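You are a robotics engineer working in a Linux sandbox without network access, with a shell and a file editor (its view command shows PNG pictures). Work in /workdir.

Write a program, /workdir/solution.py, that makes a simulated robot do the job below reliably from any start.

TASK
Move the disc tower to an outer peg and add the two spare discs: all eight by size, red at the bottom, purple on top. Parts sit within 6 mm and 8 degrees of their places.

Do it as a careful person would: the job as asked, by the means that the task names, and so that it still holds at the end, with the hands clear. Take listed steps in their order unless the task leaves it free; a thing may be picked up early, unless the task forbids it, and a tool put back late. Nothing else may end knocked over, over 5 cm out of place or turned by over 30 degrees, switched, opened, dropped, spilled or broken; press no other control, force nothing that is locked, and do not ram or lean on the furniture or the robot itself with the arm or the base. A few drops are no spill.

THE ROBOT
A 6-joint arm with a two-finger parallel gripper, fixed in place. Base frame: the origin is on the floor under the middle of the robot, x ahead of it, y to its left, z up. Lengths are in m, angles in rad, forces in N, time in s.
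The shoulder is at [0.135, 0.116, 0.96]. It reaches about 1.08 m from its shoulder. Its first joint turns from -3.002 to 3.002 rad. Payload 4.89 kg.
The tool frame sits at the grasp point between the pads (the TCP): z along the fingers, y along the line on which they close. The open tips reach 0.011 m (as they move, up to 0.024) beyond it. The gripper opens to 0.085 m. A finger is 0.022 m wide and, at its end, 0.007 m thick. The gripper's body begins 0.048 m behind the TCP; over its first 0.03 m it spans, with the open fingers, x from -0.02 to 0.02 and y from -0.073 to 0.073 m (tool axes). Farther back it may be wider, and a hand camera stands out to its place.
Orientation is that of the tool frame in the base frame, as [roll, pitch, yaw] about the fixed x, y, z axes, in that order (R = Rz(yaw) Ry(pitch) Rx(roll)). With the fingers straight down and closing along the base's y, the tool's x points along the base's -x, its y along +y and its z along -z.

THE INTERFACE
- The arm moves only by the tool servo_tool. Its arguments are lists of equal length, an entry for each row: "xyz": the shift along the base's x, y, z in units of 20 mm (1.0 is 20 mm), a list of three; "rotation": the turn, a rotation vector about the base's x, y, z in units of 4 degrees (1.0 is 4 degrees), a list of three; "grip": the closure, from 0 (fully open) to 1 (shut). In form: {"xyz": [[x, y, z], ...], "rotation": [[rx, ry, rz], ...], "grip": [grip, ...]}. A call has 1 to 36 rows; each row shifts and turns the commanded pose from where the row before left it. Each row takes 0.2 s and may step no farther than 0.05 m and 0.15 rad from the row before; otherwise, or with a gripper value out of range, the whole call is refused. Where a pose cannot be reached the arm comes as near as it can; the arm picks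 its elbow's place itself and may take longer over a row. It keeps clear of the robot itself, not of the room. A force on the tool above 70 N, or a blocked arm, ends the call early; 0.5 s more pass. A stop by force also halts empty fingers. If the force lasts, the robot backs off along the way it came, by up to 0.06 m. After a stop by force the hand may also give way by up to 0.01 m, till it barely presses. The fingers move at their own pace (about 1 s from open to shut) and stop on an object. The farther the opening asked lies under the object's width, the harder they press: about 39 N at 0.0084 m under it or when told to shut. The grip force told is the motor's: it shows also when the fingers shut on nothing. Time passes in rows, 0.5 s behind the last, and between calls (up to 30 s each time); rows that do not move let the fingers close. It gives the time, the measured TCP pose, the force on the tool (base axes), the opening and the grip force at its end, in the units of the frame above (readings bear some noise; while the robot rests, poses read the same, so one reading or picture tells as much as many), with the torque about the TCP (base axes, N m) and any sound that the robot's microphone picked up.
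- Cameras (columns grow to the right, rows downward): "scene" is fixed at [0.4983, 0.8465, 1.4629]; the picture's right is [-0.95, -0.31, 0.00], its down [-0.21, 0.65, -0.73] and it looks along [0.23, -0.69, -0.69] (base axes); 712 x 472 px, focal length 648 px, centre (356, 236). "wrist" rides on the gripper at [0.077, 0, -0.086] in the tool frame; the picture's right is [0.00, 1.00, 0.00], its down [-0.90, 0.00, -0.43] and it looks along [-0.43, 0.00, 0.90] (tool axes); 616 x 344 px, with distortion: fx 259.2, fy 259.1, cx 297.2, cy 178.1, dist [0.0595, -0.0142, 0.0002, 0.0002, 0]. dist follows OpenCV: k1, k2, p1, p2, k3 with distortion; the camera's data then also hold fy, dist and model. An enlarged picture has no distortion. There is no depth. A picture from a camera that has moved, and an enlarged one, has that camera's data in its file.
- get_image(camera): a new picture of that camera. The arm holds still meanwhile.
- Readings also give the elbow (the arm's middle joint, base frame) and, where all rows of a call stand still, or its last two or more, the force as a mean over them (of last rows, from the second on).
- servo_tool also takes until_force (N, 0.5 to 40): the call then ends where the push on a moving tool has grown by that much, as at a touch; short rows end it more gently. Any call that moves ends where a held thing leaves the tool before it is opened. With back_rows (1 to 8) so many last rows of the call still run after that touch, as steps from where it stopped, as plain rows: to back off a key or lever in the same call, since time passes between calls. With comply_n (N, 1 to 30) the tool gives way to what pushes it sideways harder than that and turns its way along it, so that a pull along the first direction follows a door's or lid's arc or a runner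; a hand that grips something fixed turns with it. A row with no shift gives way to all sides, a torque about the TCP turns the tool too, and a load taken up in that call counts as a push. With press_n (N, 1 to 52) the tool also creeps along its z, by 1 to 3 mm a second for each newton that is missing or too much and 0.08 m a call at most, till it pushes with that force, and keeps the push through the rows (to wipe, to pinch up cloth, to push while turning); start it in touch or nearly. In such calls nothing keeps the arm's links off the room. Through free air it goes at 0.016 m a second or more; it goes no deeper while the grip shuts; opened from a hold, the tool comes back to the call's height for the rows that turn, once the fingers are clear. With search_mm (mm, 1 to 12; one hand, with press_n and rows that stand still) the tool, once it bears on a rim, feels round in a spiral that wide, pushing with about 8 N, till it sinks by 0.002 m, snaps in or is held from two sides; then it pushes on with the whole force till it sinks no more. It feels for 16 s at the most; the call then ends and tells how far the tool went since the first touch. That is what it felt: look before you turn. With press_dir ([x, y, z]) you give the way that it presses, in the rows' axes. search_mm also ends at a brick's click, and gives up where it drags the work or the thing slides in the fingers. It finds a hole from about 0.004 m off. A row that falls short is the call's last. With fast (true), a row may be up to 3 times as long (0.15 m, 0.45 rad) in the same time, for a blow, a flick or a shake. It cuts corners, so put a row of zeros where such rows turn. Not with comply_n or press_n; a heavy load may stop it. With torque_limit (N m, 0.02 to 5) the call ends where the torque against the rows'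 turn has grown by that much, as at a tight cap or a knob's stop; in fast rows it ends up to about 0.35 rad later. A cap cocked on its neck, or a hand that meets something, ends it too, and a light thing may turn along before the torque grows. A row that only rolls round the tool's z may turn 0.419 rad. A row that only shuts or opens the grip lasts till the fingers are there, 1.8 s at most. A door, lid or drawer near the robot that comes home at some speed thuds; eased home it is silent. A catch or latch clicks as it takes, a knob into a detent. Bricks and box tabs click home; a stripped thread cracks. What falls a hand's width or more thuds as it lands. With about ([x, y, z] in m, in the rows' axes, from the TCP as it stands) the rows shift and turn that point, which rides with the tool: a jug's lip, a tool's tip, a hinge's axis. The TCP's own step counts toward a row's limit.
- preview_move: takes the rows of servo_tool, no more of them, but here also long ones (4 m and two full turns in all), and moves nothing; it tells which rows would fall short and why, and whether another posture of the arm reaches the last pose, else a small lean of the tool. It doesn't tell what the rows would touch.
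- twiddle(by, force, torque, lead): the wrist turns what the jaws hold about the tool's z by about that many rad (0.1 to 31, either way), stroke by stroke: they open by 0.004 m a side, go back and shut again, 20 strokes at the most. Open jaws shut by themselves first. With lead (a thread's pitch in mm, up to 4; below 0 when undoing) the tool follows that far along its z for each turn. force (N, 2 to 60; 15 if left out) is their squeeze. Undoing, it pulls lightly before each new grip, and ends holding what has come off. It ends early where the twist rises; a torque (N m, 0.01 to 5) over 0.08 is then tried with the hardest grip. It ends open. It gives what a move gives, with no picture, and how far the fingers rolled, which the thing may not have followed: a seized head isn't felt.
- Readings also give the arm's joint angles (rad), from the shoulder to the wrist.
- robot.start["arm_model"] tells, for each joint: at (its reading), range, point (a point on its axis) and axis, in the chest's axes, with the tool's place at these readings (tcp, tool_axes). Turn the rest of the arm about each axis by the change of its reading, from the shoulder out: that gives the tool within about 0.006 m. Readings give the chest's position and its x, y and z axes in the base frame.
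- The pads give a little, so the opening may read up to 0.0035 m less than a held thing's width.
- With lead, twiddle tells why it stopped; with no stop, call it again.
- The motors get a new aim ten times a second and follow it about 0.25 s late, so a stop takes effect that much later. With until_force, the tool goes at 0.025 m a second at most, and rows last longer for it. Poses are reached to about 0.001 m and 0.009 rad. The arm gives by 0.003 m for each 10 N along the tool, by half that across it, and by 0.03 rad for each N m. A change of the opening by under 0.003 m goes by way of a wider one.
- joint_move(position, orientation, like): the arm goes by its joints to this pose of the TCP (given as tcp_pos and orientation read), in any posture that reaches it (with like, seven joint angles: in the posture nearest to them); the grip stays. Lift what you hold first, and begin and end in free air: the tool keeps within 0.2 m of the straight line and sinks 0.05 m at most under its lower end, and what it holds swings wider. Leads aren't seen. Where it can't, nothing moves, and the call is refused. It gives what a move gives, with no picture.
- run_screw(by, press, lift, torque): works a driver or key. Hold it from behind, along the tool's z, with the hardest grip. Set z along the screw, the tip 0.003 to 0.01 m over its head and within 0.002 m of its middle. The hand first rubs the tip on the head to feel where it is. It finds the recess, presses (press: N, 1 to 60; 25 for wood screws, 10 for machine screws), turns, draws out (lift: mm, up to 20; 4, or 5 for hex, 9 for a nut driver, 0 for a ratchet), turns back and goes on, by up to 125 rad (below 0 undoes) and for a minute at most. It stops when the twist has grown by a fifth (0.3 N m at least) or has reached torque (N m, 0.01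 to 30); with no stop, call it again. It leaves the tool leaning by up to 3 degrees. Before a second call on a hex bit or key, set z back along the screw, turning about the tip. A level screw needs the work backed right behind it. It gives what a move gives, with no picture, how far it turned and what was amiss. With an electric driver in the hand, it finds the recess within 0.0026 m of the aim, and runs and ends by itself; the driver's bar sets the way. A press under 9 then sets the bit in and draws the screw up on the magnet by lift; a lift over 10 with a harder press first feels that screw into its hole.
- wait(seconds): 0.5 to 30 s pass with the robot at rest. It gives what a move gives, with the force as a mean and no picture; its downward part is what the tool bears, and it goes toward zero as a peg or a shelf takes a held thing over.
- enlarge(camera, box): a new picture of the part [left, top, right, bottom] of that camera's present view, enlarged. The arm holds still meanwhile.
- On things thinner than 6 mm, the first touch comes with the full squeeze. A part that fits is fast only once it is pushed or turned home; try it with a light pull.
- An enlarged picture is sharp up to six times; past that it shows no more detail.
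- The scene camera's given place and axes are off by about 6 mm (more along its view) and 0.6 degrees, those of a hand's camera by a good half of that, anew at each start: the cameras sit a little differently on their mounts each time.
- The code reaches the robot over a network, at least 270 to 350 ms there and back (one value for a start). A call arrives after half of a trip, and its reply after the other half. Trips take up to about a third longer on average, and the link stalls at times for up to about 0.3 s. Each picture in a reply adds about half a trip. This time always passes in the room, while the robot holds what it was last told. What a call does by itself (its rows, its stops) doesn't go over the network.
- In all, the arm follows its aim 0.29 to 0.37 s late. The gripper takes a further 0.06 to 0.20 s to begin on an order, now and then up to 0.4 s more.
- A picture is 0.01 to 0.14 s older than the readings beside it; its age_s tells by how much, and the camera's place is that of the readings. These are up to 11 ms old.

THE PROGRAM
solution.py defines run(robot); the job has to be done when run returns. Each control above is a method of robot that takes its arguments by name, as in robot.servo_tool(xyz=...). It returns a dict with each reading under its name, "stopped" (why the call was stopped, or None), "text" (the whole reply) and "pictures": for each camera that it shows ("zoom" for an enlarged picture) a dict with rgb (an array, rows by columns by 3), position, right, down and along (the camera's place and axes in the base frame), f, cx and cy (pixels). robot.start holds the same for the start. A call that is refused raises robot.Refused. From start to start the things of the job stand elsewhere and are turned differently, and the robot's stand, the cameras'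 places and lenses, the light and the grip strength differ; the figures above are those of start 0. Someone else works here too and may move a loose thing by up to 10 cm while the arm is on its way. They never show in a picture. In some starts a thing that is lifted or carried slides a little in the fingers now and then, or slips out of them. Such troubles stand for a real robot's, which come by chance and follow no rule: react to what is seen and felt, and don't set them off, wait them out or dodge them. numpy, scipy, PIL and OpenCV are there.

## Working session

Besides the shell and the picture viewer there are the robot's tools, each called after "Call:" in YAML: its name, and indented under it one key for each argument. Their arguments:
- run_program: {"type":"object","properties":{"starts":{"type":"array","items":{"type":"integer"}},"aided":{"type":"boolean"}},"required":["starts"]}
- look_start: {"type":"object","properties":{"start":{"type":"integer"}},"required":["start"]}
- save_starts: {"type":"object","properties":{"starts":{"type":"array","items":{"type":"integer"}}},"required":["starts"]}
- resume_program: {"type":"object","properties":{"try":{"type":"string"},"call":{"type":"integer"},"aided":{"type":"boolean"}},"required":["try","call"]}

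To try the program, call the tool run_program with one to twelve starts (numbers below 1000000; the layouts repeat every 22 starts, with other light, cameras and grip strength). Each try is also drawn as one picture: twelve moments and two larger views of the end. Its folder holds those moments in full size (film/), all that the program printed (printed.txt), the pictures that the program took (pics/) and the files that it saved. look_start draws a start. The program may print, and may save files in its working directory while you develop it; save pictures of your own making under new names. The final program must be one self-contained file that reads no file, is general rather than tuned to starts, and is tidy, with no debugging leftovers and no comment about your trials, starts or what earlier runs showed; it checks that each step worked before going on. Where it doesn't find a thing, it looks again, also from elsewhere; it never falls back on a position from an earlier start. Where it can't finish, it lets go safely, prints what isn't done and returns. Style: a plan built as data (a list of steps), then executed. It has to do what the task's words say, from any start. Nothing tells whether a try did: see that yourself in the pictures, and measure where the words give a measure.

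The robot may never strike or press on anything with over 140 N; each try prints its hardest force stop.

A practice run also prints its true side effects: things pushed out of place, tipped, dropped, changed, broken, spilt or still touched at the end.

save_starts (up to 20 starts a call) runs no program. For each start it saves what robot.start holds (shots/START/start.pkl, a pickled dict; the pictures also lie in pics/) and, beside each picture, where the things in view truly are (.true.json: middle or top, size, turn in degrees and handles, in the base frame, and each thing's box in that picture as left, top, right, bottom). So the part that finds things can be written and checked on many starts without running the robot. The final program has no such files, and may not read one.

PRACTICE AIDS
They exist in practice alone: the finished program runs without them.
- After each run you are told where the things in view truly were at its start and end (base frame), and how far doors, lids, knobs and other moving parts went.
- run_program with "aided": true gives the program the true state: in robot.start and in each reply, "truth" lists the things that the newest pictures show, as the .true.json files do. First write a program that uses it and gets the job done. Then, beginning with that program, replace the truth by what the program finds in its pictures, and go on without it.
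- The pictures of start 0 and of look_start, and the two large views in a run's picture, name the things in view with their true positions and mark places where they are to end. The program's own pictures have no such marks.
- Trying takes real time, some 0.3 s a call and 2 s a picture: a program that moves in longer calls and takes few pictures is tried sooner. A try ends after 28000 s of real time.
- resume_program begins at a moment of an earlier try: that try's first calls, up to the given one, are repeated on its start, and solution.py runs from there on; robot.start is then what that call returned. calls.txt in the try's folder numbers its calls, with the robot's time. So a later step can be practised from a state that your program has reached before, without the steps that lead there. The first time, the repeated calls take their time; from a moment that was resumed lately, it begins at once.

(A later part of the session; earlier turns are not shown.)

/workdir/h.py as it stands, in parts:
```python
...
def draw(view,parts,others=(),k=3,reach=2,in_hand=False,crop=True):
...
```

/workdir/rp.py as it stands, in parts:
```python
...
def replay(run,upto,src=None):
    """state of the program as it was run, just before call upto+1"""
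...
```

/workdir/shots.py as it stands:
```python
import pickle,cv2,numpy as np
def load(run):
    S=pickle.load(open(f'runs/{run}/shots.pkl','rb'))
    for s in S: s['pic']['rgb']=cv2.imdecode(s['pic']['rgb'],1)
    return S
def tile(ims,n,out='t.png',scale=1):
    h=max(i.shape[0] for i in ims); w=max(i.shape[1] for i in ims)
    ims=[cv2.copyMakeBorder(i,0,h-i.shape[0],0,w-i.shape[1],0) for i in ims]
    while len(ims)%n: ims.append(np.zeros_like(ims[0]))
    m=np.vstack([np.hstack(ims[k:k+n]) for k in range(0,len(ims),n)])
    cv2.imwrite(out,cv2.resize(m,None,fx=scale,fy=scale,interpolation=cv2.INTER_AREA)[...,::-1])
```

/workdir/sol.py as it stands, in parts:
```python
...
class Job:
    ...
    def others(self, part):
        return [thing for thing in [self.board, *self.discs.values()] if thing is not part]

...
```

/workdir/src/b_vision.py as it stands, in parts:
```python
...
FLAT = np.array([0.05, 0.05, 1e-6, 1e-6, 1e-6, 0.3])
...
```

```bash
cd /workdir; cat src/b_vision.py
```

```text
# ---------------------------------------------------------------- seeing

# How freely a fit may shift (x, y, z) and turn (about x, y, z) a thing.
FLAT = np.array([0.05, 0.05, 1e-6, 1e-6, 1e-6, 0.3])
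FREE = np.array([0.05, 0.05, 0.01, 0.2, 0.2, 1e-6])
MOUNT = np.array([0.004, 0.004, 0.004, 0.007, 0.007, 0.007])


def likeness(colours, paint):
    """From 0 to 1, how well each colour (RGB, 0 to 1) matches a paint."""
    hue_low, hue_high, pale, vivid, dark = PAINT[paint]
    hue, saturation, value = cv2.cvtColor(colours, cv2.COLOR_RGB2HSV).transpose(2, 0, 1)
    hue_off = np.abs((hue - (hue_low + hue_high) / 2 + 180) % 360 - 180) - (hue_high - hue_low) / 2
    misses = hue_off / 8, (pale - saturation) / 0.15, (saturation - vivid) / 0.15, 2.5 * (1 - value / dark)
    return np.prod([np.clip(1 - miss, 0, 1) for miss in misses], axis=0)


class Mount:
    """A camera's place and axes on its carrier; it starts as stated in a picture and is then fitted."""

    def __init__(self, picture, origin=np.zeros(3), frame=np.eye(3)):
        self.place = frame.T @ (picture["position"] - origin)
        axes = frame.T @ np.array([picture["right"], picture["down"], picture["along"]]).T
        self.axes = Rotation.from_matrix(axes).as_matrix()


class View:
    """A picture, with the pose of its camera's carrier and, for the hand's camera, the fingers' opening."""

    def __init__(self, picture, mount, origin=np.zeros(3), frame=np.eye(3), opening=None):
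        self.picture, self.mount, self.origin, self.frame = picture, mount, origin, frame
        self.rgb = cv2.GaussianBlur(np.asarray(picture["rgb"], np.float32) / 255, (0, 0), 0.6)
        self.in_frame = np.zeros(self.rgb.shape[:2], np.uint8)
        self.in_frame[3:-3, 3:-3] = 1
        self.clear = self.in_frame.copy()
        for box in finger_boxes(opening) if opening is not None else ():
            corners = origin + np.array(list(itertools.product(*box.T))) @ frame.T
            hull = cv2.convexHull(self.pixels(corners).astype(np.int32))
            cv2.fillConvexPoly(self.clear, hull, 0)
            cv2.polylines(self.clear, [hull], True, 0, 15)

    @property
    def eye(self):
        return self.origin + self.frame @ self.mount.place

    @property
    def axes(self):
        return self.frame @ self.mount.axes

    def pixels(self, points):
        camera = self.picture
        local = (points - self.eye) @ self.axes
        x, y = np.moveaxis(np.clip(local[..., :2] / np.maximum(local[..., 2:], 1e-3), -1.6, 1.6), -1, 0)
        k1, k2, p1, p2, k3 = camera.get("dist", np.zeros(5))
        r2 = x * x + y * y
        gain = 1 + r2 * (k1 + r2 * (k2 + r2 * k3))
        u = x * gain + 2 * p1 * x * y + p2 * (r2 + 2 * x * x)
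        v = y * gain + 2 * p2 * x * y + p1 * (r2 + 2 * y * y)
        found = np.stack([camera["cx"] + camera["f"] * u, camera["cy"] + camera.get("fy", camera["f"]) * v], axis=-1)
        return np.where(local[..., 2:] > 0, found - 0.5, -99).astype(np.float32)

    def sample(self, image, points):
        """Values of an image of this view at a two-dimensional array of points."""
        return cv2.remap(image, self.pixels(points), None, cv2.INTER_LINEAR)

    def visible(self, points, balls, margin):
        """Which points no ball hides."""
        rays, centres = unit(points - self.eye), balls[:, :3] - self.eye
        along = np.minimum(rays @ centres.T, np.linalg.norm(points - self.eye, axis=1)[:, None])
        miss2 = np.sum(centres ** 2, axis=1) - 2 * along * (rays @ centres.T) + along ** 2
        return np.all(miss2 > (balls[:, 3] + margin) ** 2, axis=1)

    def edges(self, paint, points, normals, reach):
        """Along each normal, the offset (px) and strength (0 to 1) of the edge where the paint ends."""
        pixel = (points - self.eye) @ self.axes[:, 2] / self.picture["f"]
        steps = np.arange(-reach - 2.5, reach + 2.6, 0.5)
        colours = self.sample(self.rgb, points[:, None] + (normals * pixel[:, None])[:, None] * steps[:, None])
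        burnt_out = np.clip(10 * colours.min(axis=2) - 7.5, 0, 1) * (colours.max(axis=2) > 0.95)
        match = np.maximum(likeness(colours, paint), 0.5 * burnt_out)
        vivid = 2 * colours - colours.mean(axis=2, keepdims=True)
        slope = np.linalg.norm(vivid[:, 5:-3] - vivid[:, 3:-5], axis=2)
        drop = np.clip(match[:, :-8] - 0.8 * match[:, 8:], 0, 1)
        before, at, after = slope[:, :-2], slope[:, 1:-1], slope[:, 2:]
        strength = (at >= before) * (at > after) * np.sqrt(np.minimum(at / 0.3, 1)) * drop[:, 1:-1]
        rows, best = np.arange(len(points)), np.argmax(strength / (1 + (steps[5:-5] / reach) ** 2), axis=1)
        nudge = (after - before)[rows, best] / np.maximum((4 * at - 2 * before - 2 * after)[rows, best], 1e-6)
        return steps[5:-5][best] + 0.5 * np.clip(nudge, -0.5, 0.5), np.minimum(strength[rows, best] / 0.4, 1), pixel

    def measure(self, part, others, reach, in_hand=False):
        """A part's visible outline here: points, normals, edge offsets, strengths and pixel sizes."""
        bodies = {name: balls for thing in [*others, part] for name, balls in thing.bodies().items()}
        found = []
        for body, paint, points, normals in part.outline(self.eye):
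            balls = np.vstack([np.empty((0, 4))] + [balls for name, balls in bodies.items() if name != body])
            margin = 1.5 * np.linalg.norm(part.centre - self.eye) / self.picture["f"]
            seen = self.sample(self.in_frame if in_hand else self.clear, points[None])[0] > 0
            seen &= self.visible(points, balls, margin)
            if seen.any():
                found.append(np.column_stack([points[seen], normals[seen],
                                              *self.edges(paint, points[seen], normals[seen], reach)]))
        found = np.vstack([np.empty((0, 9))] + found)
        return found[:, :3], found[:, 3:6], *found[:, 6:].T


def fit(parts, views, others=(), freedom=FLAT, reach=10, mount=None, in_hand=False):
    """Move the parts, and the mount if one is given, until their outlines lie on the edges in the views."""
    spread = np.r_[np.tile(freedom, len(parts)), MOUNT]
    total = np.zeros(len(spread))
    for near in (reach, reach, 0.6 * reach, 0.4 * reach, 3, 2, 2):
        near = max(round(near), 2)
        rows, offsets, strengths = [], [], []
        for view in views:
            for slot, part in enumerate(parts):
                around = [thing for thing in [*others, *parts] if thing is not part]
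                points, normals, offset, strength, pixel = view.measure(part, around, near, in_hand)
                row = np.zeros((len(points), len(spread)))
                row[:, 6 * slot:6 * slot + 6] = np.c_[normals, np.cross(points - part.centre, normals)]
                if view.mount is mount:
                    row[:, -6:] = -np.c_[normals @ view.axes, np.cross(points - view.eye, normals) @ view.axes]
                rows.append(row / pixel[:, None] * spread)
                offsets.append(offset)
                strengths.append(strength)
        rows, offsets, strengths = np.vstack(rows), np.hstack(offsets), np.hstack(strengths)
        step = np.zeros(len(spread))
        for scale in (1, 0.5, 0.25, 0.25):
            weighted = rows.T * strengths / (1 + ((offsets - rows @ step) / (scale * near)) ** 2) / (0.3 * near) ** 2
            step = np.linalg.solve(weighted @ rows + np.eye(len(spread)), weighted @ offsets - total)
        total += step
        moves = (step * spread).reshape(-1, 2, 3)
        for part, (shift, twist) in zip(parts, moves):
            part.centre, part.axes = part.centre + shift, turn(twist) @ part.axes
        if mount:
            mount.place, mount.axes = mount.place + mount.axes @ moves[-1, 0], mount.axes @ turn(moves[-1, 1])


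def support(part, view, others=(), slack=1.0, least=0.25, in_hand=False):
    """The share of a part's visible outline that lies within `slack` pixels of an edge of its paint.

    None if less than the share `least` of the outline is in view.
    """
    _, _, offset, strength, _ = view.measure(part, others, max(2, round(1.5 * slack)), in_hand)
    whole = sum(len(points) for _, _, points, _ in part.outline(view.eye))
    return np.mean(strength * (np.abs(offset) < slack)) if len(offset) >= least * whole else None


def top_grid(centre, height, half, cell):
    """A square grid of points at a height over the table."""
    ticks = cell * np.arange(-round(half / cell), round(half / cell) + 1)
    x, y = np.meshgrid(ticks, ticks)
    return np.dstack([x + centre[0], y + centre[1], np.full_like(x, TABLE + height)])


def stand_out(image, beyond):
    """How much more paint lies just within a shape than just outside; `beyond` is the distance from its edge."""
    inside, around = (beyond < -0.002) & (beyond > -0.02), (beyond > 0.005) & (beyond < 0.014)
    return cv2.filter2D(image, -1, inside / inside.sum() - around / around.sum())


def guesses(name, view):
    """The board or a disc, put wherever the table shows a patch of its paint and shape; best first."""
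    sight = view.axes[:, 2]
    grid = top_grid(view.eye + sight * (view.eye[2] - TABLE) / max(-sight[2], 0.5), 0.01, 0.6, 0.004)
    patch = top_grid(np.zeros(2), 0, 0.13, 0.004)[..., :2]
    painted = view.sample(likeness(view.rgb, "plank" if name == "board" else name), grid)
    if name == "board":
        tan = likeness(view.rgb, "peg")
        pegs = np.mean([view.sample(tan, grid + height * UP) for height in np.arange(0.02, 0.13, 0.02)], axis=0)
        yaws = np.radians(np.arange(0, 180, 4))
        folded = [np.abs(patch @ turn(yaw * UP)[:2, :2]) for yaw in yaws]
        scores = [stand_out(painted, np.max(local - PLANK[:2] / 2, axis=2))
                  + stand_out(pegs, np.linalg.norm(local - [PEG_PITCH, 0], axis=2) - PEG_RADIUS - 0.001)
                  for local in folded]
    else:
        yaws, scores = [0.0], [stand_out(painted, np.linalg.norm(patch, axis=2) - RADIUS[name])]
    score, best_yaw = np.max(scores, axis=0), np.argmax(scores, axis=0)
    found = []
    while len(found) < 3 and score.max() > 0.25:
        cell = np.unravel_index(np.argmax(score), score.shape)
        x, y, _ = grid[cell]
        found.append(Board([x, y, TABLE], turn(yaws[best_yaw[cell]] * UP)) if name == "board"
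                     else Disc(name, [x, y, TABLE + RIM]))
        score[np.linalg.norm(grid - grid[cell], axis=2) < 0.04] = 0
    return found


def sightings(name, views):
    """The guesses whose outline roughly fits the view they came from, best first."""
    found = []
    for view in views:
        for part in guesses(name, view):
            fit([part], [view])
            found.append((support(part, view, slack=3, least=0.6) or 0, part))
    return [part for mark, part in sorted(found, key=lambda pair: -pair[0]) if mark > 0.45]


def seat_guesses(name, views, board):
    """The disc, put on those seats of the pegs that show its paint best."""
    seats = np.array([board.seat(index, level) for index in (-1, 0, 1) for level in range(len(DISCS))])
    painted = np.zeros(len(seats))
    for view in views:
        ahead = np.arctan2(*(view.eye - board.centre)[1::-1])
        rim = (RADIUS[name] - 0.001) * heading(ahead + np.linspace(-0.9, 0.9, 7)) + 0.003 * UP
        painted += likeness(view.sample(view.rgb, seats[:, None] + rim), name).mean(axis=1) / len(views)
    return [Disc(name, seats[slot]) for slot in np.argsort(-painted)[:3] if painted[slot] > 0.2]


def find_disc(name, views, board, others):
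    """The disc as at least two views agree on it, or None."""
    starts = seat_guesses(name, views, board)
    for disc in (disc for view in views for disc in guesses(name, view)):
        if all(np.linalg.norm(disc.centre - start.centre) > 0.008 for start in starts):
            starts.append(disc)
    best, best_mark = None, 0.55
    for disc in starts:
        fit([disc], views, others, FREE)
        marks = sorted(mark for view in views if (mark := support(disc, view, others)) is not None)
        possible = board.seat_of(disc) or 0 < disc.centre[2] - TABLE < 0.05
        if possible and len(marks) >= 2 and np.mean(marks[-3:]) > best_mark:
            best, best_mark = disc, np.mean(marks[-3:])
    return best


class Tabletop:
    """Where the table is bare and where tall things stand, round the board.

    The top is of glass. What shows through it or is mirrored in it shifts from view to view, so a place
    is empty if any one view sees it smooth. The table's frame shows as clutter and bounds the bare area.
    """

    CELL = 0.002

    def __init__(self, views, board):
        grid = top_grid(board.centre, 0.002, 0.36, self.CELL)
        off_board = np.max(np.abs((grid - board.centre) @ board.axes)[..., :2] - PLANK[:2] / 2, axis=2)
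        cluttered = (self.contrasts(views, grid)[0] > 0.11) & (off_board > 0.012)
        cluttered = cv2.morphologyEx(cluttered.astype(np.uint8), cv2.MORPH_OPEN, np.ones((3, 3)))
        room = cv2.distanceTransform(1 - cluttered, cv2.DIST_L2, 5) * self.CELL
        labels = cv2.connectedComponents((room > 0.014).astype(np.uint8))[1]
        bare = labels == labels[len(grid) // 2, len(grid) // 2]
        self.spots, self.room = grid[::4, ::4][bare[::4, ::4]] + (RIM - 0.002) * UP, room[::4, ::4][bare[::4, ::4]]
        raised = self.contrasts(views, grid + 0.06 * UP)
        tall = (raised[0] > 0.4) & np.isfinite(raised[1]) & (off_board > 0.06)
        tall = grid[::8, ::8][cv2.blur(tall.astype(np.float32), (9, 9))[::8, ::8] > 0.3]
        self.tall = as_balls(np.vstack([tall + height * UP for height in (0.02, 0.05, 0.08)]), 0.015)

    @staticmethod
    def contrasts(views, grid):
        """The local contrast at each point in each view, least first; infinite where a view can't tell."""
        window, layers = np.ones((7, 7)), []
        for view in views:
            grey = view.sample(view.rgb, grid).mean(axis=2)
            usable = cv2.erode(view.sample(view.clear, grid) * (grey < 0.93), window) > 0
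            shade = cv2.GaussianBlur(np.log(grey + 0.06), (0, 0), 0.7)
            layers.append(np.where(usable, cv2.morphologyEx(shade, cv2.MORPH_GRADIENT, window), np.inf))
        return np.sort(layers, axis=0)
```

```bash
cd /workdir; cat src/c_motion.py; cat dev.py h.py rp.py
```

```text
# ---------------------------------------------------------------- reaching and moving

ARM_ROOT = np.array([0.06, 0.0, 0.96])  # on the first joint's axis, at the shoulder's height
CRUISE = TABLE + PEG_TOP + 0.036  # with the TCP this high, hand and disc clear the pegs
WORK_TILT = np.radians(45)  # leans the gripper's body away from the peg that a disc slides along
GRIP_DEPTH = 0.008  # of the pads' lowest corner under a disc's middle
FINGER_PLAY = 0.012  # how much wider than a disc the fingers open, and how much narrower they are told to shut


class Trouble(Exception):
    """A step did not go as expected."""


class Stance(NamedTuple):
    """The fingers point along the azimuth and lean by the tilt from straight down; they close level."""

    azimuth: float
    tilt: float

    def frame(self):
        ahead, sin, cos = heading(self.azimuth), np.sin(self.tilt), np.cos(self.tilt)
        return np.array([-cos * ahead - sin * UP, np.cross(UP, ahead), sin * ahead - cos * UP]).T

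    def pinch(self, name):
        """Where in the tool frame a disc's middle is to be gripped."""
        inset = GRIP_DEPTH / (np.sin(self.tilt) + np.cos(self.tilt))
        return np.array([0.011 - inset, 0, fingertip(2 * RADIUS[name]) - inset])

    def tcp_for(self, name, centre):
        return centre - self.frame() @ self.pinch(name)


def bearing(point):
    return np.arctan2(point[..., 1] - ARM_ROOT[1], point[..., 0] - ARM_ROOT[0])


def at_height(point, z):
    return np.array([point[0], point[1], z])


def wrist_links(tcp, frame):
    """The two ends of the wrist's first link, with the tool at this pose."""
    last = tcp - 0.242 * frame[:, 2]
    offset = np.arcsin(0.134 / max(np.linalg.norm((last - ARM_ROOT)[:2]), 0.134))
    across = heading(bearing(last) - offset + np.pi / 2)
    outer = last - 0.1 * unit(np.cross(frame[:, 2], across))
    return outer, outer - 0.134 * across


def spare_reach(tcp, frame):
    return 0.817 - np.linalg.norm(wrist_links(tcp, frame)[1] - ARM_ROOT)


def clearance(tcp, frame, opening, balls):
    """The least gap between the hand or wrist and any of the balls."""
    boxes, local = hand_boxes(opening), ((balls[:, :3] - tcp) @ frame)[:, None]
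    hand = np.linalg.norm(np.maximum(np.maximum(boxes[:, 0] - local, local - boxes[:, 1]), 0), axis=2).min(axis=1)
    wrist = np.linalg.norm(balls[:, None, :3] - np.linspace(*wrist_links(tcp, frame), 3), axis=2).min(axis=1) - 0.065
    return np.min(np.minimum(hand, wrist) - balls[:, 3], initial=1.0)


class Arm:
    """The robot's controls in metres and radians.

    Rows are steps of the commanded pose, which is not told and which the arm follows only to a millimetre
    or so. It is tracked here as a running mean of the readings.
    """

    def __init__(self, robot):
        self.robot, self.closure = robot, 0.0
        self.read(robot.start)
        self.aim, self.aim_frame, self.readings = self.tcp, self.frame, 1
        self.mount = Mount(robot.start["pictures"]["wrist"], self.tcp, self.frame)

    def read(self, reply):
        self.tcp = np.array(reply["tcp_pos"])
        self.frame = Rotation.from_euler("xyz", reply["orientation"]).as_matrix()
        self.opening, self.squeeze, self.stopped = reply["width"], reply["finger_force"], reply.get("stopped")

    def send(self, shifts, twists, **options):
        self.read(self.robot.servo_tool(xyz=(np.array(shifts) / 0.02).tolist(),
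                                        rotation=(np.degrees(twists) / 4).tolist(),
                                        grip=[self.closure] * len(shifts), **options))

    def stance(self):
        _, across, along = self.aim_frame.T
        azimuth = np.arctan2(-across[0], across[1])
        return Stance(azimuth, np.arctan2(along @ heading(azimuth), -along[2]))

    def move(self, tcp, stance, step=0.03, touch=None):
        """Go straight to a pose, or until a touch of so many newtons; True if the hand got there."""
        start = self.stance()
        count = 1 + int(max(np.linalg.norm(tcp - self.aim) / step, np.linalg.norm(np.subtract(stance, start)) / 0.1))
        frames = [self.aim_frame] + [Stance(*pair).frame() for pair in np.linspace(start, stance, count + 1)[1:]]
        twists = [Rotation.from_matrix(new @ old.T).as_rotvec() for old, new in zip(frames, frames[1:])]
        shifts, rest = [(tcp - self.aim) / count] * count, [np.zeros(3)] * (0 if touch else 2)
        shifts, twists, options = shifts + rest, twists + rest, {"until_force": touch} if touch else {}
        for first in range(0, len(shifts), 36):
            self.send(shifts[first:first + 36], twists[first:first + 36], **options)
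            if self.stopped:
                break
        arrived = not self.stopped and np.linalg.norm(self.tcp - tcp) < 0.005
        self.readings = min(self.readings + 1, 5) if arrived else 1
        self.aim = tcp + (self.tcp - tcp) / self.readings
        self.aim_frame = turn(Rotation.from_matrix(self.frame @ frames[-1].T).as_rotvec() / self.readings) @ frames[-1]
        return arrived

    def settle(self, tcp, tolerance):
        """Nudge the hand until it reads within the tolerance (x, y, z) of a place close by."""
        for _ in range(5):
            if np.all(np.abs(tcp - self.tcp) < tolerance):
                break
            nudge = 0.7 * np.clip(tcp - self.tcp, -0.005, 0.005)
            self.send([nudge], [np.zeros(3)])
            self.aim = self.aim + nudge

    def rise(self):
        """Go straight up to where the hand clears the pegs; True if it got there."""
        return self.aim[2] > CRUISE - 0.004 or self.move(at_height(self.aim, CRUISE), self.stance(), step=0.015)

    def travel(self, tcp, stance):
        """Go to a pose by way of the free air over the pegs, or to its place there if it lies lower."""
        if not (self.rise() and self.move(at_height(tcp, max(tcp[2], CRUISE)), stance)):
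            raise Trouble(f"the hand did not get to its place ({self.stopped or 'out of reach'})")

    def set_opening(self, opening):
        self.closure = float(np.clip(1 - opening / FULL_OPENING, 0, 1))
        self.send([np.zeros(3)], [np.zeros(3)])

    def holds(self, name):
        return self.squeeze > 5 and -0.005 < self.opening - 2 * RADIUS[name] < 0.003

    def look(self, box=None):
        """A view from the hand's camera, enlarged if a box is given."""
        if box is None:
            picture = self.robot.get_image(camera="wrist")["pictures"]["wrist"]
        else:
            picture = self.robot.enlarge(camera="wrist", box=box)["pictures"]["zoom"]
        return View(picture, self.mount, self.tcp, self.frame, self.opening)

    def look_at(self, target, swing, tilt, distance):
        """Take the camera to face a point, from more aslant or farther off if need be, and look."""
        sight = self.mount.place + distance * self.mount.axes @ [0, -0.14, 0.99]
        for tilt in np.linspace(tilt, WORK_TILT, 16):
            stance = Stance(bearing(target) + swing, tilt)
            tcp = target - stance.frame() @ sight
            tcp[2] = max(tcp[2], CRUISE + 0.015)
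            if spare_reach(tcp, stance.frame()) > 0.02:
                break
        while spare_reach(tcp, stance.frame()) < 0.02:
            tcp = tcp - 0.01 * unit(tcp - at_height(ARM_ROOT, CRUISE + 0.015))
        self.travel(tcp, stance)
        return self.look()




# ======== development wrapper: logs and records, changes nothing
import pickle as _pk, time as _tm, traceback as _tb, sys as _sys
_log = None; _rec = []; _state = {'clock': 0, 'truth': {}}
def _say(*a): print(f"{_state['clock']:6.1f}", *a, file=_log, flush=True)
def _pack(o):
    o = dict(o)
    if o.get('pictures'):
        o['pictures'] = {k: {**p, 'rgb': cv2.imencode('.png', p['rgb'])[1]} for k, p in o['pictures'].items()}
    return o
class _Robot:
    def __init__(s, r): s.r = r; s.start = r.start; s.Refused = r.Refused; _rec.append(('start', {}, _pack(r.start)))
    def __getattr__(s, n):
        def call(**k):
            o = getattr(s.r, n)(**k); _rec.append((n, k, _pack(o))); _state['clock'] = o.get('clock', _state['clock'])
            if n == 'servo_tool': _state['force'] = o['force']
            if 'truth' in o and o.get('pictures'): _state['truth'] = {t['name']: t for t in o['truth']}
            return o
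        return call
def _mm(v): return np.round(np.array(v, float) * 1000, 1).tolist()
def _err(p):
    t = _state['truth'].get('wooden peg board' if p.name == 'board' else p.name + ' disc')
    return '' if t is None else f" err {_mm((p.centre - t['centre'])[:2 if p.name == 'board' else 3])} truetilt {t['tilt']}"
def _hook(cls, name, after):
    f = getattr(cls, name)
    def g(s, *a, **k):
        try: r = f(s, *a, **k)
        except Trouble as t:
            if not hasattr(t, 'told'): t.told = 1; _say('TROUBLE', name, t, '#', len(_rec) - 1, 'sup', _state.get('sup'))
            raise
        after(s, r, *a, **k); return r
    setattr(cls, name, g)
_support = support
def support(*a, **k):
    r = _support(*a, **k); _state['sup'] = None if r is None else round(float(r), 2); return r
def _survey(s, r):
    _say('SURVEY #', len(_rec) - 1, 'board', _mm(s.board.centre[:2]), round(float(np.degrees(np.arctan2(*s.board.axes[1::-1, 0]))), 1), _err(s.board), 'mount', _mm(s.arm.mount.place), 'spots', len(s.tabletop.spots), 'tall', len(s.tabletop.tall))
    for d in s.discs.values(): _say('     ', d.name, _mm(d.centre), round(float(np.degrees(d.lean())), 1), s.board.seat_of(d), _err(d))
_hook(Job, 'survey', _survey)
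_hook(Job, 'track_disc', lambda s, r, d, *a, **k: _say('disc', d.name, _mm(r), 'sup', _state['sup'], _err(d), '#', len(_rec) - 1))
_hook(Job, 'track_board', lambda s, r, *a: _say('board', _mm(r), 'sup', _state['sup'], _err(s.board), '#', len(_rec) - 1))
_hook(Job, 'track_held', lambda s, r, *a: _say('held', s.held, r is not None, 'off', _mm(s.discs[s.held].centre - s.arm.tcp - s.arm.frame @ s.arm.stance().pinch(s.held)), 'lean', round(float(np.degrees(s.discs[s.held].lean())), 1), 'sup', _state['sup'], _err(s.discs[s.held]), '#', len(_rec) - 1))
_hook(Job, 'parking_place', lambda s, r, n, t: _say('spot', n, _mm(r[0][:2]), 'swing', round(float(np.degrees(r[1].azimuth - bearing(r[0]))))))
_hook(Job, 'pick', lambda s, r, n, **k: _say('PICKED', n, 'tilt', round(float(np.degrees(r))), 'swing', round(float(np.degrees(s.arm.stance().azimuth - bearing(s.discs[n].centre)))), 'w', _mm(s.arm.opening - 2 * RADIUS[n])))
_hook(Job, 'set_down', lambda s, r, tcp, *a, **k: _say('SET', _mm(s.arm.tcp - tcp)))
for _n in ('park', 'stack', 'put_on_peg', 'put_on_table', 'lower'): _hook(Job, _n, lambda *a, **k: 0)
_hook(Arm, 'move', lambda s, r, tcp, st, step=.03, touch=None: _say('   move', r, _mm(s.tcp - tcp), 'F', _state['force'], 'w', s.opening, s.squeeze, s.stopped or ''))
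_hook(Arm, 'settle', lambda s, r, tcp, tol: _say('   settle', _mm(s.tcp - tcp)))
_run = run
def run(robot):
    global _log
    _log = open('log.txt', 'w')
    try: _run(_Robot(robot))
    finally: _pk.dump(_rec, open('rec.pkl', 'wb')); _say('cpu', _tm.process_time())
import numpy as np,cv2,pickle,json,time
exec(open('sol.py').read())
from shots import load,tile
def corners(p,R,w):
    import itertools
    return [p+np.array(list(itertools.product(*b.T)))@R.T for b in finger_boxes(w)]
def mkview(s,mount): return View(s['pic'],mount,s['p'],s['R'],s['w']) if s['cam']=='wrist' else View(s['pic'],mount)
def tparts(T):
    out={}
    if 'wooden peg board' in T:
        b=T['wooden peg board']; out['board']=Board(np.r_[b['centre'][:2],TABLE],turn(UP*np.radians(b['yaw'])))
    for n in DISCS:
        if n+' disc' in T:
            c=np.array(T[n+' disc']['centre'],float)
            if abs(c[2]-TABLE-RIM)<.0011: c[2]=TABLE+RIM
            else:
                l=(c[2]-TABLE-PLANK[2]-RIM)/THICK
                if abs(l-round(l))<.07: c[2]=TABLE+PLANK[2]+RIM+THICK*round(l)
            out[n]=Disc(n,c)
    return out
def draw(view,parts,others=(),k=3,reach=2,in_hand=False,crop=True):
    im=cv2.resize(view.picture['rgb'],None,fx=k,fy=k,interpolation=cv2.INTER_CUBIC); im[cv2.resize(view.clear,None,fx=k,fy=k)==0]//=2; A=[]
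    for p in parts:
        P,N,o,s,px=view.measure(p,[q for q in [*others,*parts] if q is not p],reach,in_hand)
        if not len(P): continue
        uv=(view.pixels(P)+.5)*k-.5; A.append(uv)
        for u,a,b in zip(uv,o,s): cv2.circle(im,(int(u[0]*16),int(u[1]*16)),20,(0,255,255) if abs(a)<1 and b>.5 else (255,0,255),-1,16,4)
    if crop and A:
        A=np.vstack(A); lo=np.maximum(A.min(0)-20,0).astype(int); hi=(A.max(0)+20).astype(int); im=im[lo[1]:hi[1],lo[0]:hi[0]]
    return im
"""replay helpers"""
import pickle,sys,cv2,numpy as np
def records(run):
    R=pickle.load(open(f'runs/{run}/rec.pkl','rb'))
    for n,k,o in R:
        for p in (o.get('pictures') or {}).values(): p['rgb']=cv2.imdecode(p['rgb'],1)
    return R
class Stop(BaseException): pass
class Fake:
    class Refused(Exception): pass
    def __init__(s,R,upto): s.R=R; s.i=0; s.upto=upto; s.start=R[0][2]
    def __getattr__(s,n):
        def call(**k):
            s.i+=1
            if s.i>s.upto or s.i>=len(s.R): raise Stop
            assert s.R[s.i][0]==n,(s.i,n,s.R[s.i][0]); return s.R[s.i][2]
        return call
def replay(run,upto,src=None):
    """state of the program as it was run, just before call upto+1"""
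    G={}; code=open(src or f'runs/{run}/solution.py').read().split('# ======== development')[0]; exec(code,G); jobs=[]
    init=G['Job'].__init__
    def new(s,r): init(s,r); jobs.append(s)
    G['Job'].__init__=new; R=records(run)
    try: G['run'](Fake(R,upto))
    except Stop: pass
    return jobs[0],R,G
```

```bash
cd /workdir; cat src/d_job.py
```

```text
# ---------------------------------------------------------------- the job

# Viewpoints as (swing round the target, tilt of the hand, distance).
ALL_ROUND = [(0.0, 0.0, 0.48), (-0.7, 0.1, 0.3), (-0.55, 0.7, 0.25), (0.55, 0.7, 0.25), (0.7, 0.1, 0.3)]
TWO_SIDES = [(-0.4, 0.0, 0.38), (0.4, 0.0, 0.38)]
SWINGS = np.radians(np.arange(-105, 106, 3))  # of the hand's azimuth from the bearing of its target
HOVER = 0.045 * UP  # from here the camera has a disc on the table well in view
MOST_TROUBLES = 14


class Step(NamedTuple):
    action: str
    disc: str


class Job:
    """What is known of the board and the discs, and the actions that change it."""

    def __init__(self, robot):
        self.robot, self.arm = robot, Arm(robot)
        self.scene_mount = Mount(robot.start["pictures"]["scene"])
        self.board, self.discs, self.tabletop = None, {}, None
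        self.held = None
        self.bumps = []

    # -------- looking

    def others(self, part):
        return [thing for thing in [self.board, *self.discs.values()] if thing is not part]

    def scene_places(self, name):
        """Where the scene camera sees something like this part."""
        view = View(self.robot.get_image(camera="scene")["pictures"]["scene"], self.scene_mount)
        return [part.centre for part in sightings(name, [view])]

    def board_places(self):
        """Where to look for the board: where it last was, where the scene camera has it, then all about."""
        if self.board:
            yield self.board.centre
        yield from self.scene_places("board")[:2]
        for angle in (0.4, 0.0, 0.8, -0.4, -0.8):
            view = self.arm.look_at(at_height(ARM_ROOT + 0.75 * heading(angle), TABLE), *ALL_ROUND[0])
            yield from [board.centre for board in sightings("board", [view])[:1]]

    def disc_places(self, name):
        """Where to look for a disc that the views of the board don't show."""
        yield from [place for place in self.scene_places(name) if np.linalg.norm(place - self.board.centre) < 0.6]
        for swing in (2.1, -1.6, 0.8, -0.5, np.pi):
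            yield self.board.centre + 0.25 * heading(bearing(self.board.centre) + swing)

    def find_board(self):
        """Look at the board from all round, which also shows how the camera sits on the hand."""
        mount = self.arm.mount
        trusted = mount.place, mount.axes
        for place in self.board_places():
            views = [self.arm.look_at(at_height(place, TABLE + 0.06), *viewpoint) for viewpoint in ALL_ROUND]
            for board in sightings("board", views[-2:])[:2]:
                fit([board], views, mount=mount)
                if all((support(board, view) or 0) > 0.5 for view in views):
                    self.board = board
                    return views
                mount.place, mount.axes = trusted
        raise Trouble("the board was not found")

    def survey(self):
        """Find the board and every disc anew."""
        views = self.find_board()
        self.discs = {}
        for name in reversed(DISCS):
            disc = find_disc(name, views, self.board, self.others(None))
            for place in self.disc_places(name) if disc is None else ():
                views += [self.arm.look_at(at_height(place, TABLE), *viewpoint) for viewpoint in TWO_SIDES]
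                if disc := find_disc(name, views, self.board, self.others(None)):
                    break
            if disc:
                self.discs[name] = self.levelled(disc)
        lying = [disc for disc in self.discs.values() if self.on_table(disc)]
        fit([self.board, *lying], views, [d for d in self.discs.values() if d not in lying], reach=3, mount=self.arm.mount)
        self.tabletop = Tabletop(views, self.board)

    def levelled(self, disc):
        """The disc set exactly level, if it is nearly so at a height where it can lie."""
        heights = [TABLE + RIM] + [self.board.seat(0, level)[2] for level in range(len(DISCS))]
        nearest = min(heights, key=lambda z: abs(z - disc.centre[2]))
        if abs(nearest - disc.centre[2]) < 0.002 and disc.lean() * (disc.radius - RIM) < 0.0015:
            return Disc(disc.name, at_height(disc.centre, nearest))
        return disc

    @staticmethod
    def on_table(disc):
        return abs(disc.centre[2] - TABLE - RIM) < 0.0005 and disc.lean() < 0.01

    def track_disc(self, disc, view, reach=12):
        """Refit a disc that should be close by; how far it has moved."""
        before, others = disc.centre, self.others(disc)
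        fit([disc], [view], others, FLAT if disc.lean() < 0.01 else FREE, reach)
        if (support(disc, view, others, slack=1.5) or 0) < 0.5:
            raise Trouble(f"the {disc.name} disc is not where it was expected")
        return np.linalg.norm(disc.centre - before)

    def track_board(self, view):
        """Refit the board, and with it the discs on its pegs; how far its outer pegs have moved."""
        board, before = self.board, Board(self.board.centre, self.board.axes)
        riders = [disc for disc in self.discs.values() if disc.name != self.held and board.seat_of(disc)]
        fit([board], [view], self.others(board), reach=12)
        if (support(board, view, self.others(board), slack=1.5) or 0) < 0.55:
            raise Trouble("the board is not where it was expected")
        for disc in riders:
            disc.centre = board.centre + board.axes @ before.axes.T @ (disc.centre - before.centre)
        return max(np.linalg.norm(board.peg(index, 0) - before.peg(index, 0)) for index in (-1, 1))

    def track_held(self, view):
        """Measure how the held disc sits in the fingers."""
        arm, name = self.arm, self.held
        disc = self.discs[name] = Disc(name, arm.tcp + arm.frame @ arm.stance().pinch(name))
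        fit([disc], [view], freedom=FREE, reach=16, in_hand=True)
        outline = view.pixels(disc.outline(view.eye)[0][2])
        zoom = arm.look([int(edge) for edge in (*outline.min(axis=0) - 20, *outline.max(axis=0) + 20)])
        scale = zoom.picture["f"] / view.picture["f"]
        fit([disc], [zoom], freedom=FREE, reach=3 * scale, in_hand=True)
        if (support(disc, zoom, slack=0.7 * scale, in_hand=True) or 0) < 0.4:
            return None
        return disc

    # -------- choosing

    def target_peg(self):
        """The outer peg that the largest disc is on, or else the one nearer to the robot."""
        for index in (-1, 1):
            if DISCS[0] in self.discs and self.board.seat_of(self.discs[DISCS[0]]) == (index, 0):
                return index
        return min((-1, 1), key=lambda index: np.linalg.norm(self.board.peg(index, 0) - ARM_ROOT))

    def obstacles(self, name, extra=()):
        parts = [*self.others(self.discs.get(name)), *extra]
        return np.vstack([balls for part in parts for balls in part.bodies().values()])

    def cost(self, name, centre, stance, balls):
        """How awkward it is to hold a disc at a place in this stance; infinite if it can't be done."""
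        frame, tcp, opening = stance.frame(), stance.tcp_for(name, centre), 2 * RADIUS[name] + FINGER_PLAY
        spare = min(spare_reach(tcp, frame), spare_reach(at_height(tcp, CRUISE), frame))
        if spare < 0.006:
            return np.inf
        gap = clearance(tcp, frame, opening, balls[balls[:, 2] + balls[:, 3] > centre[2] - RIM + 0.002])
        if gap < 0.002:
            return np.inf
        tall_gap = clearance(tcp, frame, opening, self.tabletop.tall)
        bumped = sum(np.exp(-(np.linalg.norm(centre - place) / 0.04) ** 2 - ((stance.azimuth - azimuth) / 0.4) ** 2)
                     for place, azimuth in self.bumps)
        return (0.25 * (stance.azimuth - bearing(centre)) ** 2 + 150 * max(0.012 - gap, 0)
                + 10 * max(0.03 - spare, 0) + 30 * max(0.04 - tall_gap, 0) + bumped)

    def best_stance(self, disc, tilts=(WORK_TILT,), extra=(), swings=SWINGS):
        """(cost, stance) for gripping a disc; on a leaning one the fingers close along its level diameter."""
        balls, rated = self.obstacles(disc.name, extra), []
        for stance in (Stance(bearing(disc.centre) + swing, tilt) for tilt in tilts for swing in swings):
            uneven = abs(stance.frame()[:, 1] @ disc.axes[:, 2])
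            cost = self.cost(disc.name, disc.centre, stance, balls) + 8 * uneven + abs(stance.tilt - WORK_TILT)
            rated.append((cost, stance))
        return min(rated)

    def parking_place(self, name, tilt):
        """A bare spot near the board, and a stance that will serve there both now and later."""
        spots, radius = self.tabletop.spots, RADIUS[name]
        balls = self.obstacles(name)
        apart = np.min(np.linalg.norm(spots[:, None, :2] - balls[:, :2], axis=2) - balls[:, 3], axis=1) - radius
        room = self.tabletop.room - radius
        price = (5 * np.linalg.norm(spots - self.board.centre, axis=1) + 30 * np.maximum(0.03 - room, 0)
                 + 30 * np.maximum(0.025 - apart, 0))
        rank, peg = DISCS.index(name), self.target_peg()
        pile = [Disc(below, self.board.seat(peg, level)) for level, below in enumerate(DISCS[:rank])]
        balls = self.obstacles(name, pile)
        waiting = [(disc, self.best_stance(disc, swings=SWINGS[::5])) for disc in self.discs.values()
                   if self.on_table(disc) and DISCS.index(disc.name) < rank]
        best = np.inf, None, None
        for slot in np.argsort(price):
            if price[slot] > best[0]:
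                break
            if room[slot] < 0.006 or apart[slot] < 0.012:
                continue
            parked = Disc(name, spots[slot]).bodies()[name]
            blocks = sum(self.cost(disc.name, disc.centre, stance, parked) > cost + 0.1 for disc, (cost, stance) in waiting)
            for swing in SWINGS[10:-10:5]:
                stance = Stance(bearing(spots[slot]) + swing, tilt)
                cost = price[slot] + blocks + self.cost(name, spots[slot], stance, balls)
                if cost < best[0]:
                    best = cost, spots[slot], stance
        if best[1] is None:
            raise Trouble(f"there is no room to put the {name} disc down")
        return best[1:]

    # -------- handling

    def lower(self, tcp, stance, step=0.01, touch=4):
        """Go down under guard; a touch on the way is a bump."""
        if not self.arm.move(tcp, stance, step, touch):
            self.check_hold()
            self.bumps.append((tcp, stance.azimuth))
            raise Trouble(f"the way down was not free ({self.arm.stopped or 'out of reach'})")

    def check_hold(self):
        if self.held and not self.arm.holds(self.held):
            raise Trouble(f"the {self.held} disc has slipped out of the fingers")

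    def pick(self, name, tilts):
        """Grip a disc and lift it clear of the pegs; the tilt that it is held at."""
        arm, disc = self.arm, self.discs[name]
        arm.set_opening(2 * disc.radius + FINGER_PLAY)
        for _ in range(3):
            cost, stance = self.best_stance(disc, tilts)
            if cost == np.inf:
                raise Trouble(f"the hand can't get at the {name} disc")
            arm.travel(stance.tcp_for(name, disc.centre), stance)
            if self.board.seat_of(disc):
                moved = self.track_board(arm.look())
            else:
                self.lower(stance.tcp_for(name, disc.centre + HOVER), stance)
                moved = self.track_disc(disc, arm.look())
            if moved < 0.003:
                break
        self.lower(stance.tcp_for(name, disc.centre), stance)
        grip_at = stance.tcp_for(name, disc.centre)
        if self.track_disc(disc, arm.look(), reach=10) > 0.004:
            raise Trouble(f"the {name} disc is not between the fingers")
        arm.settle(grip_at, [0.0012, 0.0012, 0.0007])
        arm.set_opening(2 * disc.radius - FINGER_PLAY)
        if not arm.holds(name):
            raise Trouble(f"the fingers missed the {name} disc")
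        self.held = name
        arm.rise()
        self.check_hold()
        return stance.tilt

    def set_down(self, tcp, stance, early):
        """Lower the held disc onto its support, which it may meet by so much early, and let go."""
        arm, name = self.arm, self.held
        self.lower(tcp + (early + 0.001) * UP, stance)
        touched = not arm.move(tcp - 0.006 * UP, stance, step=0.0007, touch=2.5)
        self.check_hold()
        if not touched:
            self.bumps.append((tcp, stance.azimuth))
            raise Trouble(f"the {name} disc met no support")
        arm.set_opening(2 * RADIUS[name] + FINGER_PLAY)
        self.held = None

    def put_on_table(self, spot, stance):
        arm, name = self.arm, self.held
        early = 0.005 + (RADIUS[name] - RIM) * np.sin(self.discs[name].lean())
        arm.travel(stance.tcp_for(name, spot), stance)
        self.set_down(stance.tcp_for(name, spot), stance, early)
        disc = self.discs[name] = Disc(name, spot)
        arm.move(stance.tcp_for(name, spot + HOVER), stance, step=0.015)
        self.track_disc(disc, arm.look(), reach=20)

    def put_on_peg(self, peg, level):
        """Thread the held disc on a peg; False, with the disc still held, if it sits too badly for that."""
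        arm, name = self.arm, self.held
        for _ in range(4):
            cost, stance = self.best_stance(Disc(name, self.board.seat(peg, level)))
            if cost == np.inf:
                raise Trouble("the hand can't get at the peg")
            arm.travel(stance.tcp_for(name, self.board.peg(peg, PEG_TOP)), stance)
            view = arm.look()
            disc = self.track_held(view)
            self.check_hold()
            if self.track_board(view) > 0.004:
                continue
            if disc is None or disc.lean() > 0.2:
                return False
            grip = disc.centre - arm.tcp
            if np.linalg.norm(grip - stance.frame() @ stance.pinch(name)) > 0.006:
                return False
            over = self.board.peg(peg, PEG_TOP + RIM + 0.005) - grip
            self.lower(over, stance)
            arm.settle(over, [0.0008, 0.0008, 0.002])
            if arm.move(over - 0.022 * UP, stance, step=0.002, touch=3):
                self.set_down(self.board.seat(peg, level) - grip, stance, early=0.004)
                disc = self.discs[name] = Disc(name, self.board.seat(peg, level))
                if self.track_disc(disc, arm.look()) > 0.005:
                    raise Trouble(f"the {name} disc is not on its peg")
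                return True
            self.check_hold()
        return False

    # -------- the steps of the plan

    def park(self, name):
        tilt = self.pick(name, tilts=(WORK_TILT, 0.45, 0.1))
        self.put_on_table(*self.parking_place(name, tilt))

    def stack(self, name):
        if self.best_stance(self.discs[name])[0] > 2:
            self.park(name)
        for _ in range(3):
            self.pick(name, tilts=(WORK_TILT,))
            if self.put_on_peg(self.target_peg(), DISCS.index(name)):
                return
            self.put_on_table(*self.parking_place(name, WORK_TILT))
        raise Trouble(f"the {name} disc would not go on the peg")

    def unstacked(self):
        """The discs from the first that is not in its final place upward."""
        peg = self.target_peg()
        for level, name in enumerate(DISCS):
            disc = self.discs.get(name)
            if disc is None or self.board.seat_of(disc) != (peg, level) or disc.lean() > 0.14:
                return DISCS[level:]
        return []

    def plan(self):
        """The steps that remain: clear the pegs from the top down, then stack as far as discs were found."""
        remaining = self.unstacked()
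        astray = [self.discs[name] for name in remaining if name in self.discs and not self.on_table(self.discs[name])]
        return ([Step("park", disc.name) for disc in sorted(astray, key=lambda disc: -disc.centre[2])]
                + [Step("stack", name) for name in itertools.takewhile(self.discs.__contains__, remaining)])

    def free_hand(self):
        """Put down whatever is still held, open the fingers and rise."""
        arm = self.arm
        for _ in range(3):
            if not (self.held and arm.holds(self.held)):
                break
            try:
                self.put_on_table(*self.parking_place(self.held, arm.stance().tilt))
            except Trouble as trouble:
                print(f"Putting the disc down: {trouble}.")
        if self.held and arm.holds(self.held):
            arm.move(at_height(arm.aim, TABLE), arm.stance(), step=0.003, touch=3)
        self.held = None
        if arm.squeeze > 5:
            arm.set_opening(arm.opening + FINGER_PLAY)
        arm.rise()


def run(robot):
    job = Job(robot)
    actions = {"park": job.park, "stack": job.stack}
    for _ in range(MOST_TROUBLES):
        try:
            job.survey()
            plan = job.plan()
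            if not plan:
                break
            for step in plan:
                actions[step.action](step.disc)
        except (Trouble, robot.Refused) as trouble:
            print(f"Looking again, as {trouble}.")
            job.free_hand()
    job.free_hand()
    remaining = job.unstacked() if job.board else DISCS
    if remaining:
        missing = [name for name in DISCS if name not in job.discs]
        print(f"Not done. Not stacked: {', '.join(remaining)}. Not found: {', '.join(missing) or 'none'}.")
    else:
        print("Done: all eight discs are on an outer peg, by size.")
```

```bash
cd /workdir; ls runs | tail -20; ls runs/011_start13; head -80 runs/011_start13/log.txt | cut -c1-220
```

```text
002_start1
004_start2
005_start11
006_start11
007_start0
007_start13
007_start14
007_start3
008_start8
009_start8
010_start13
010_start14
010_start18
010_start3
010_start5
010_start7
011_start13
011_start14
011_start3
011_start5
calls.txt
film
film.png
log.txt
pics
printed.txt
rec.pkl
solution.py
   8.0    move True [0.6, -0.0, 0.8] F [-0.8, -0.7, -0.2] w 0.085 0.1 
  11.5    move True [0.9, 0.7, -0.6] F [0.0, -0.9, -0.7] w 0.085 0.0 
  14.8    move True [-0.9, 0.7, -0.7] F [0.5, 0.5, -0.1] w 0.085 0.1 
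  19.1    move True [0.1, -1.4, -1.0] F [-0.2, 0.6, -0.4] w 0.085 0.1 
  22.5    move True [0.9, -1.0, -1.2] F [0.3, 0.0, -0.1] w 0.085 0.0 
  22.5 SURVEY # 11 board [737.9, 498.6] 32.3  err [-0.1, -0.4] truetilt 0 mount [80.0, -0.0, -90.5] spots 3023 tall 276
  22.5       purple [859.1, 427.0, 787.7] 0.0 None  err [0.1, 0.0, -0.3] truetilt 0
  22.5       small green [737.9, 498.1, 876.4] 0.0 (0, 5)  err [-0.1, 0.1, 0.4] truetilt 0
  22.5       pink [738.0, 499.1, 861.1] 0.0 (0, 4)  err [-0.0, 0.1, 0.1] truetilt 0
  22.5       yellow [737.7, 497.8, 845.7] 0.0 (0, 3)  err [-0.3, -0.2, -0.3] truetilt 0
  22.5       large green [737.6, 498.8, 830.4] 0.0 (0, 2)  err [-0.4, -0.2, -0.6] truetilt 0
  22.5       orange [738.4, 498.3, 815.0] 0.0 (0, 1)  err [-0.6, 0.3, 0.0] truetilt 0
  22.5       blue [737.4, 498.7, 799.7] 0.0 (0, 0)  err [0.4, -0.3, -0.3] truetilt 0
  22.5       red [525.4, 506.4, 787.7] 0.0 None  err [-0.6, -0.6, -0.3] truetilt 0
  48.0    move True [0.7, 0.4, 0.1] F [0.0, -0.1, -0.2] w 0.0466 0.1 
  48.0 board 1.0 sup 0.99  err [0.1, -1.3] truetilt 0 # 14
  52.3    move True [-0.9, 0.3, -1.8] F [-0.5, 0.5, 0.0] w 0.0466 0.1 
  52.3 disc small green 2.2 sup 0.86  err [-0.9, 1.2, 0.4] truetilt 0 # 16
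  54.0    settle [0.1, 0.2, -0.0]
  58.2    move True [-0.1, -0.5, 0.4] F [0.3, -0.8, 0.1] w 0.0345 33.0 
  58.2 PICKED small green tilt 45 swing 84 w 0.1
  58.2 spot small green [785.9, 426.6] swing 30
  62.5    move True [-0.6, -0.4, 1.2] F [0.7, -0.2, 0.4] w 0.0345 33.5 
  69.6    move True [0.5, 0.9, -1.3] F [0.9, 0.1, -1.4] w 0.0345 33.9 
  72.6    move False [0.3, 1.6, 6.3] F [0.2, 1.0, 0.1] w 0.0345 33.5 stopped in row 11: the force on the tool changed by as much as was asked; the commanded pose now lies on the row's line, as far along as the tool got
  74.2 SET [0.2, 1.5, 0.2]
  76.1    move True [-0.3, 0.4, 0.5] F [-0.3, -0.3, -0.1] w 0.0462 0.2 
  76.1 disc small green 1.0 sup 1.0  err [-0.2, -1.4, -0.3] truetilt 0 # 25
  81.2    move True [1.4, 0.6, -0.3] F [-0.2, -0.4, 0.0] w 0.0509 0.0 
  84.8    move True [-2.7, -1.8, 0.8] F [0.9, -0.4, -1.2] w 0.0509 0.1 
  84.8 board 0.2 sup 0.98  err [0.3, -1.2] truetilt 0 # 29
  89.7    move True [-0.6, -0.8, -0.6] F [-0.2, 0.3, 0.3] w 0.0509 0.1 
  89.7 disc pink 2.0 sup 0.6  err [-0.5, 1.2, 0.1] truetilt 0 # 31
  89.7    settle [-0.6, -0.8, -0.6]
  94.4    move True [-0.2, -0.5, -0.1] F [0.2, -1.5, 0.3] w 0.0385 33.5 
  94.4 PICKED pink tilt 45 swing 84 w -0.5
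  94.4 spot pink [737.9, 386.6] swing 15
 100.2    move True [1.0, -0.3, -0.7] F [-0.4, 0.4, 1.0] w 0.0385 34.2 
 107.3    move True [0.0, -0.1, -1.2] F [-0.1, -0.2, -0.8] w 0.0385 33.7 
 110.2    move False [1.3, -0.8, 6.4] F [0.3, 0.1, 1.0] w 0.0385 33.9 stopped in row 10: the force on the tool changed by as much as was asked; the commanded pose now lies on the row's line, as far along as the tool got
 111.8 SET [1.3, -0.8, 0.4]
 113.7    move True [-0.6, 1.0, -1.1] F [0.4, 0.6, 1.0] w 0.0511 0.2 
 113.7 disc pink 1.5 sup 1.0  err [-0.6, -0.6, -0.3] truetilt 0 # 39
 118.8    move True [0.3, -1.3, 0.3] F [0.9, 0.4, 0.8] w 0.0554 0.0 
 123.0    move True [0.7, 0.6, -0.8] F [0.7, 0.3, -0.2] w 0.0554 0.0 
 123.0 board 0.2 sup 0.97  err [0.4, -1.2] truetilt 0 # 43
 128.5    move True [0.4, 1.2, 0.6] F [-0.3, 0.6, -0.8] w 0.0554 0.1 
 128.5 disc yellow 0.6 sup 0.9  err [0.8, -1.3, -0.3] truetilt 0 # 45
 130.3    settle [-0.7, 0.0, -0.5]
 134.6    move True [-1.0, -0.4, -2.0] F [0.4, -0.2, -0.4] w 0.0435 34.0 
 134.6 PICKED yellow tilt 45 swing 87 w -0.1
 134.6 spot yellow [809.9, 362.6] swing 15
 142.1    move True [0.3, 0.1, 0.9] F [-0.4, -0.3, -0.6] w 0.0435 34.2 
 149.2    move True [3.1, 1.0, 0.3] F [-0.9, 0.4, 0.1] w 0.0435 33.9 
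 152.5    move False [0.8, 0.2, 6.1] F [0.5, -0.2, 1.0] w 0.0435 33.5 stopped in row 12: the force on the tool changed by as much as was asked; the commanded pose now lies on the row's line, as far along as the tool got
 154.1 SET [1.0, -0.7, 0.3]
 156.1    move True [-0.5, 0.7, -0.3] F [1.3, -0.2, 0.7] w 0.0549 0.1 
 156.1 disc yellow 0.2 sup 1.0  err [-0.9, -0.4, -0.3] truetilt 0 # 54
 161.1    move True [-0.4, -0.8, 1.6] F [-0.3, -0.5, -0.8] w 0.0605 0.0 
 165.5    move True [-0.5, -0.3, 0.1] F [0.1, 0.7, 0.2] w 0.0605 0.2 
 165.5 board 0.6 sup 0.99  err [-0.0, -0.7] truetilt 0 # 58
 171.6    move True [1.3, -0.3, -0.4] F [0.0, -0.3, 0.2] w 0.0605 0.1 
 171.6 TROUBLE track_disc the large green disc is not where it was expected # 60 sup 0.25
 175.1    move True [1.1, 2.2, 0.7] F [-0.6, -1.0, -0.6] w 0.0605 0.0 
 179.9    move True [-2.7, -0.2, 0.3] F [0.0, -0.1, -0.5] w 0.0605 0.1 
 183.4    move True [-0.7, 0.4, -0.4] F [0.0, 0.0, 0.1] w 0.0605 0.1 
 186.7    move True [0.6, 0.4, 1.4] F [0.2, -0.4, -0.2] w 0.0605 0.0 
 191.0    move True [-0.5, -1.1, 1.1] F [-0.6, -0.1, -0.3] w 0.0605 0.1 
 194.3    move True [0.0, 1.3, 0.4] F [-1.0, 0.1, -0.1] w 0.0605 0.1 
 194.3 SURVEY # 71 board [737.9, 497.8] 32.3  err [-0.1, -0.2] truetilt 0 mount [79.9, -0.3, -90.6] spots 3493 tall 213
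 194.3       purple [859.5, 426.6, 787.7] 0.0 None  err [0.5, -0.4, -0.3] truetilt 0
 194.3       small green [786.6, 428.1, 787.7] 0.0 None  err [0.6, -0.9, -0.3] truetilt 0
 194.3       pink [740.2, 386.0, 787.7] 0.0 None  err [0.2, -1.0, -0.3] truetilt 0
 194.3       yellow [811.2, 362.3, 787.7] 0.0 None  err [0.2, -0.7, -0.3] truetilt 0
 194.3       large green [738.0, 497.0, 830.4] 0.0 (0, 2)  err [-0.0, 0.0, -0.6] truetilt 0
 194.3       orange [738.6, 497.1, 815.0] 0.0 (0, 1)  err [-0.4, 0.1, 0.0] truetilt 0
 194.3       blue [737.3, 497.9, 799.7] 0.0 (0, 0)  err [0.3, -0.1, -0.3] truetilt 0
 194.3       red [525.8, 506.1, 787.7] 0.0 None  err [-0.2, -0.9, -0.3] truetilt 0
 215.7    move True [-0.8, -1.3, -0.1] F [0.2, 0.0, 0.4] w 0.0605 0.0 
 215.7 board 0.7 sup 0.99  err [0.3, -0.6] truetilt 0 # 74
```

```bash
cd /workdir; cat > t12.py <<'E'
from h import *
import rp
job,R,G=rp.replay('011_start13',59)
arm=job.arm
v=G['View'](R[60][2]['pictures']['wrist'],arm.mount,arm.tcp,arm.frame,arm.opening)
d=job.discs['large green']
a=draw(v,[d],job.others(d),k=3,crop=False)
G['fit']([d],[v],job.others(d),FLAT,10)
b=draw(v,[d],job.others(d),k=3,crop=False)
raw=cv2.resize(v.picture['rgb'],None,fx=3,fy=3,interpolation=cv2.INTER_CUBIC)
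im=np.vstack([raw[100:700,400:1400],b[100:700,400:1400]])
cv2.imwrite('t.png',im[...,::-1])
E
python t12.py
```

```text
(no output)
```

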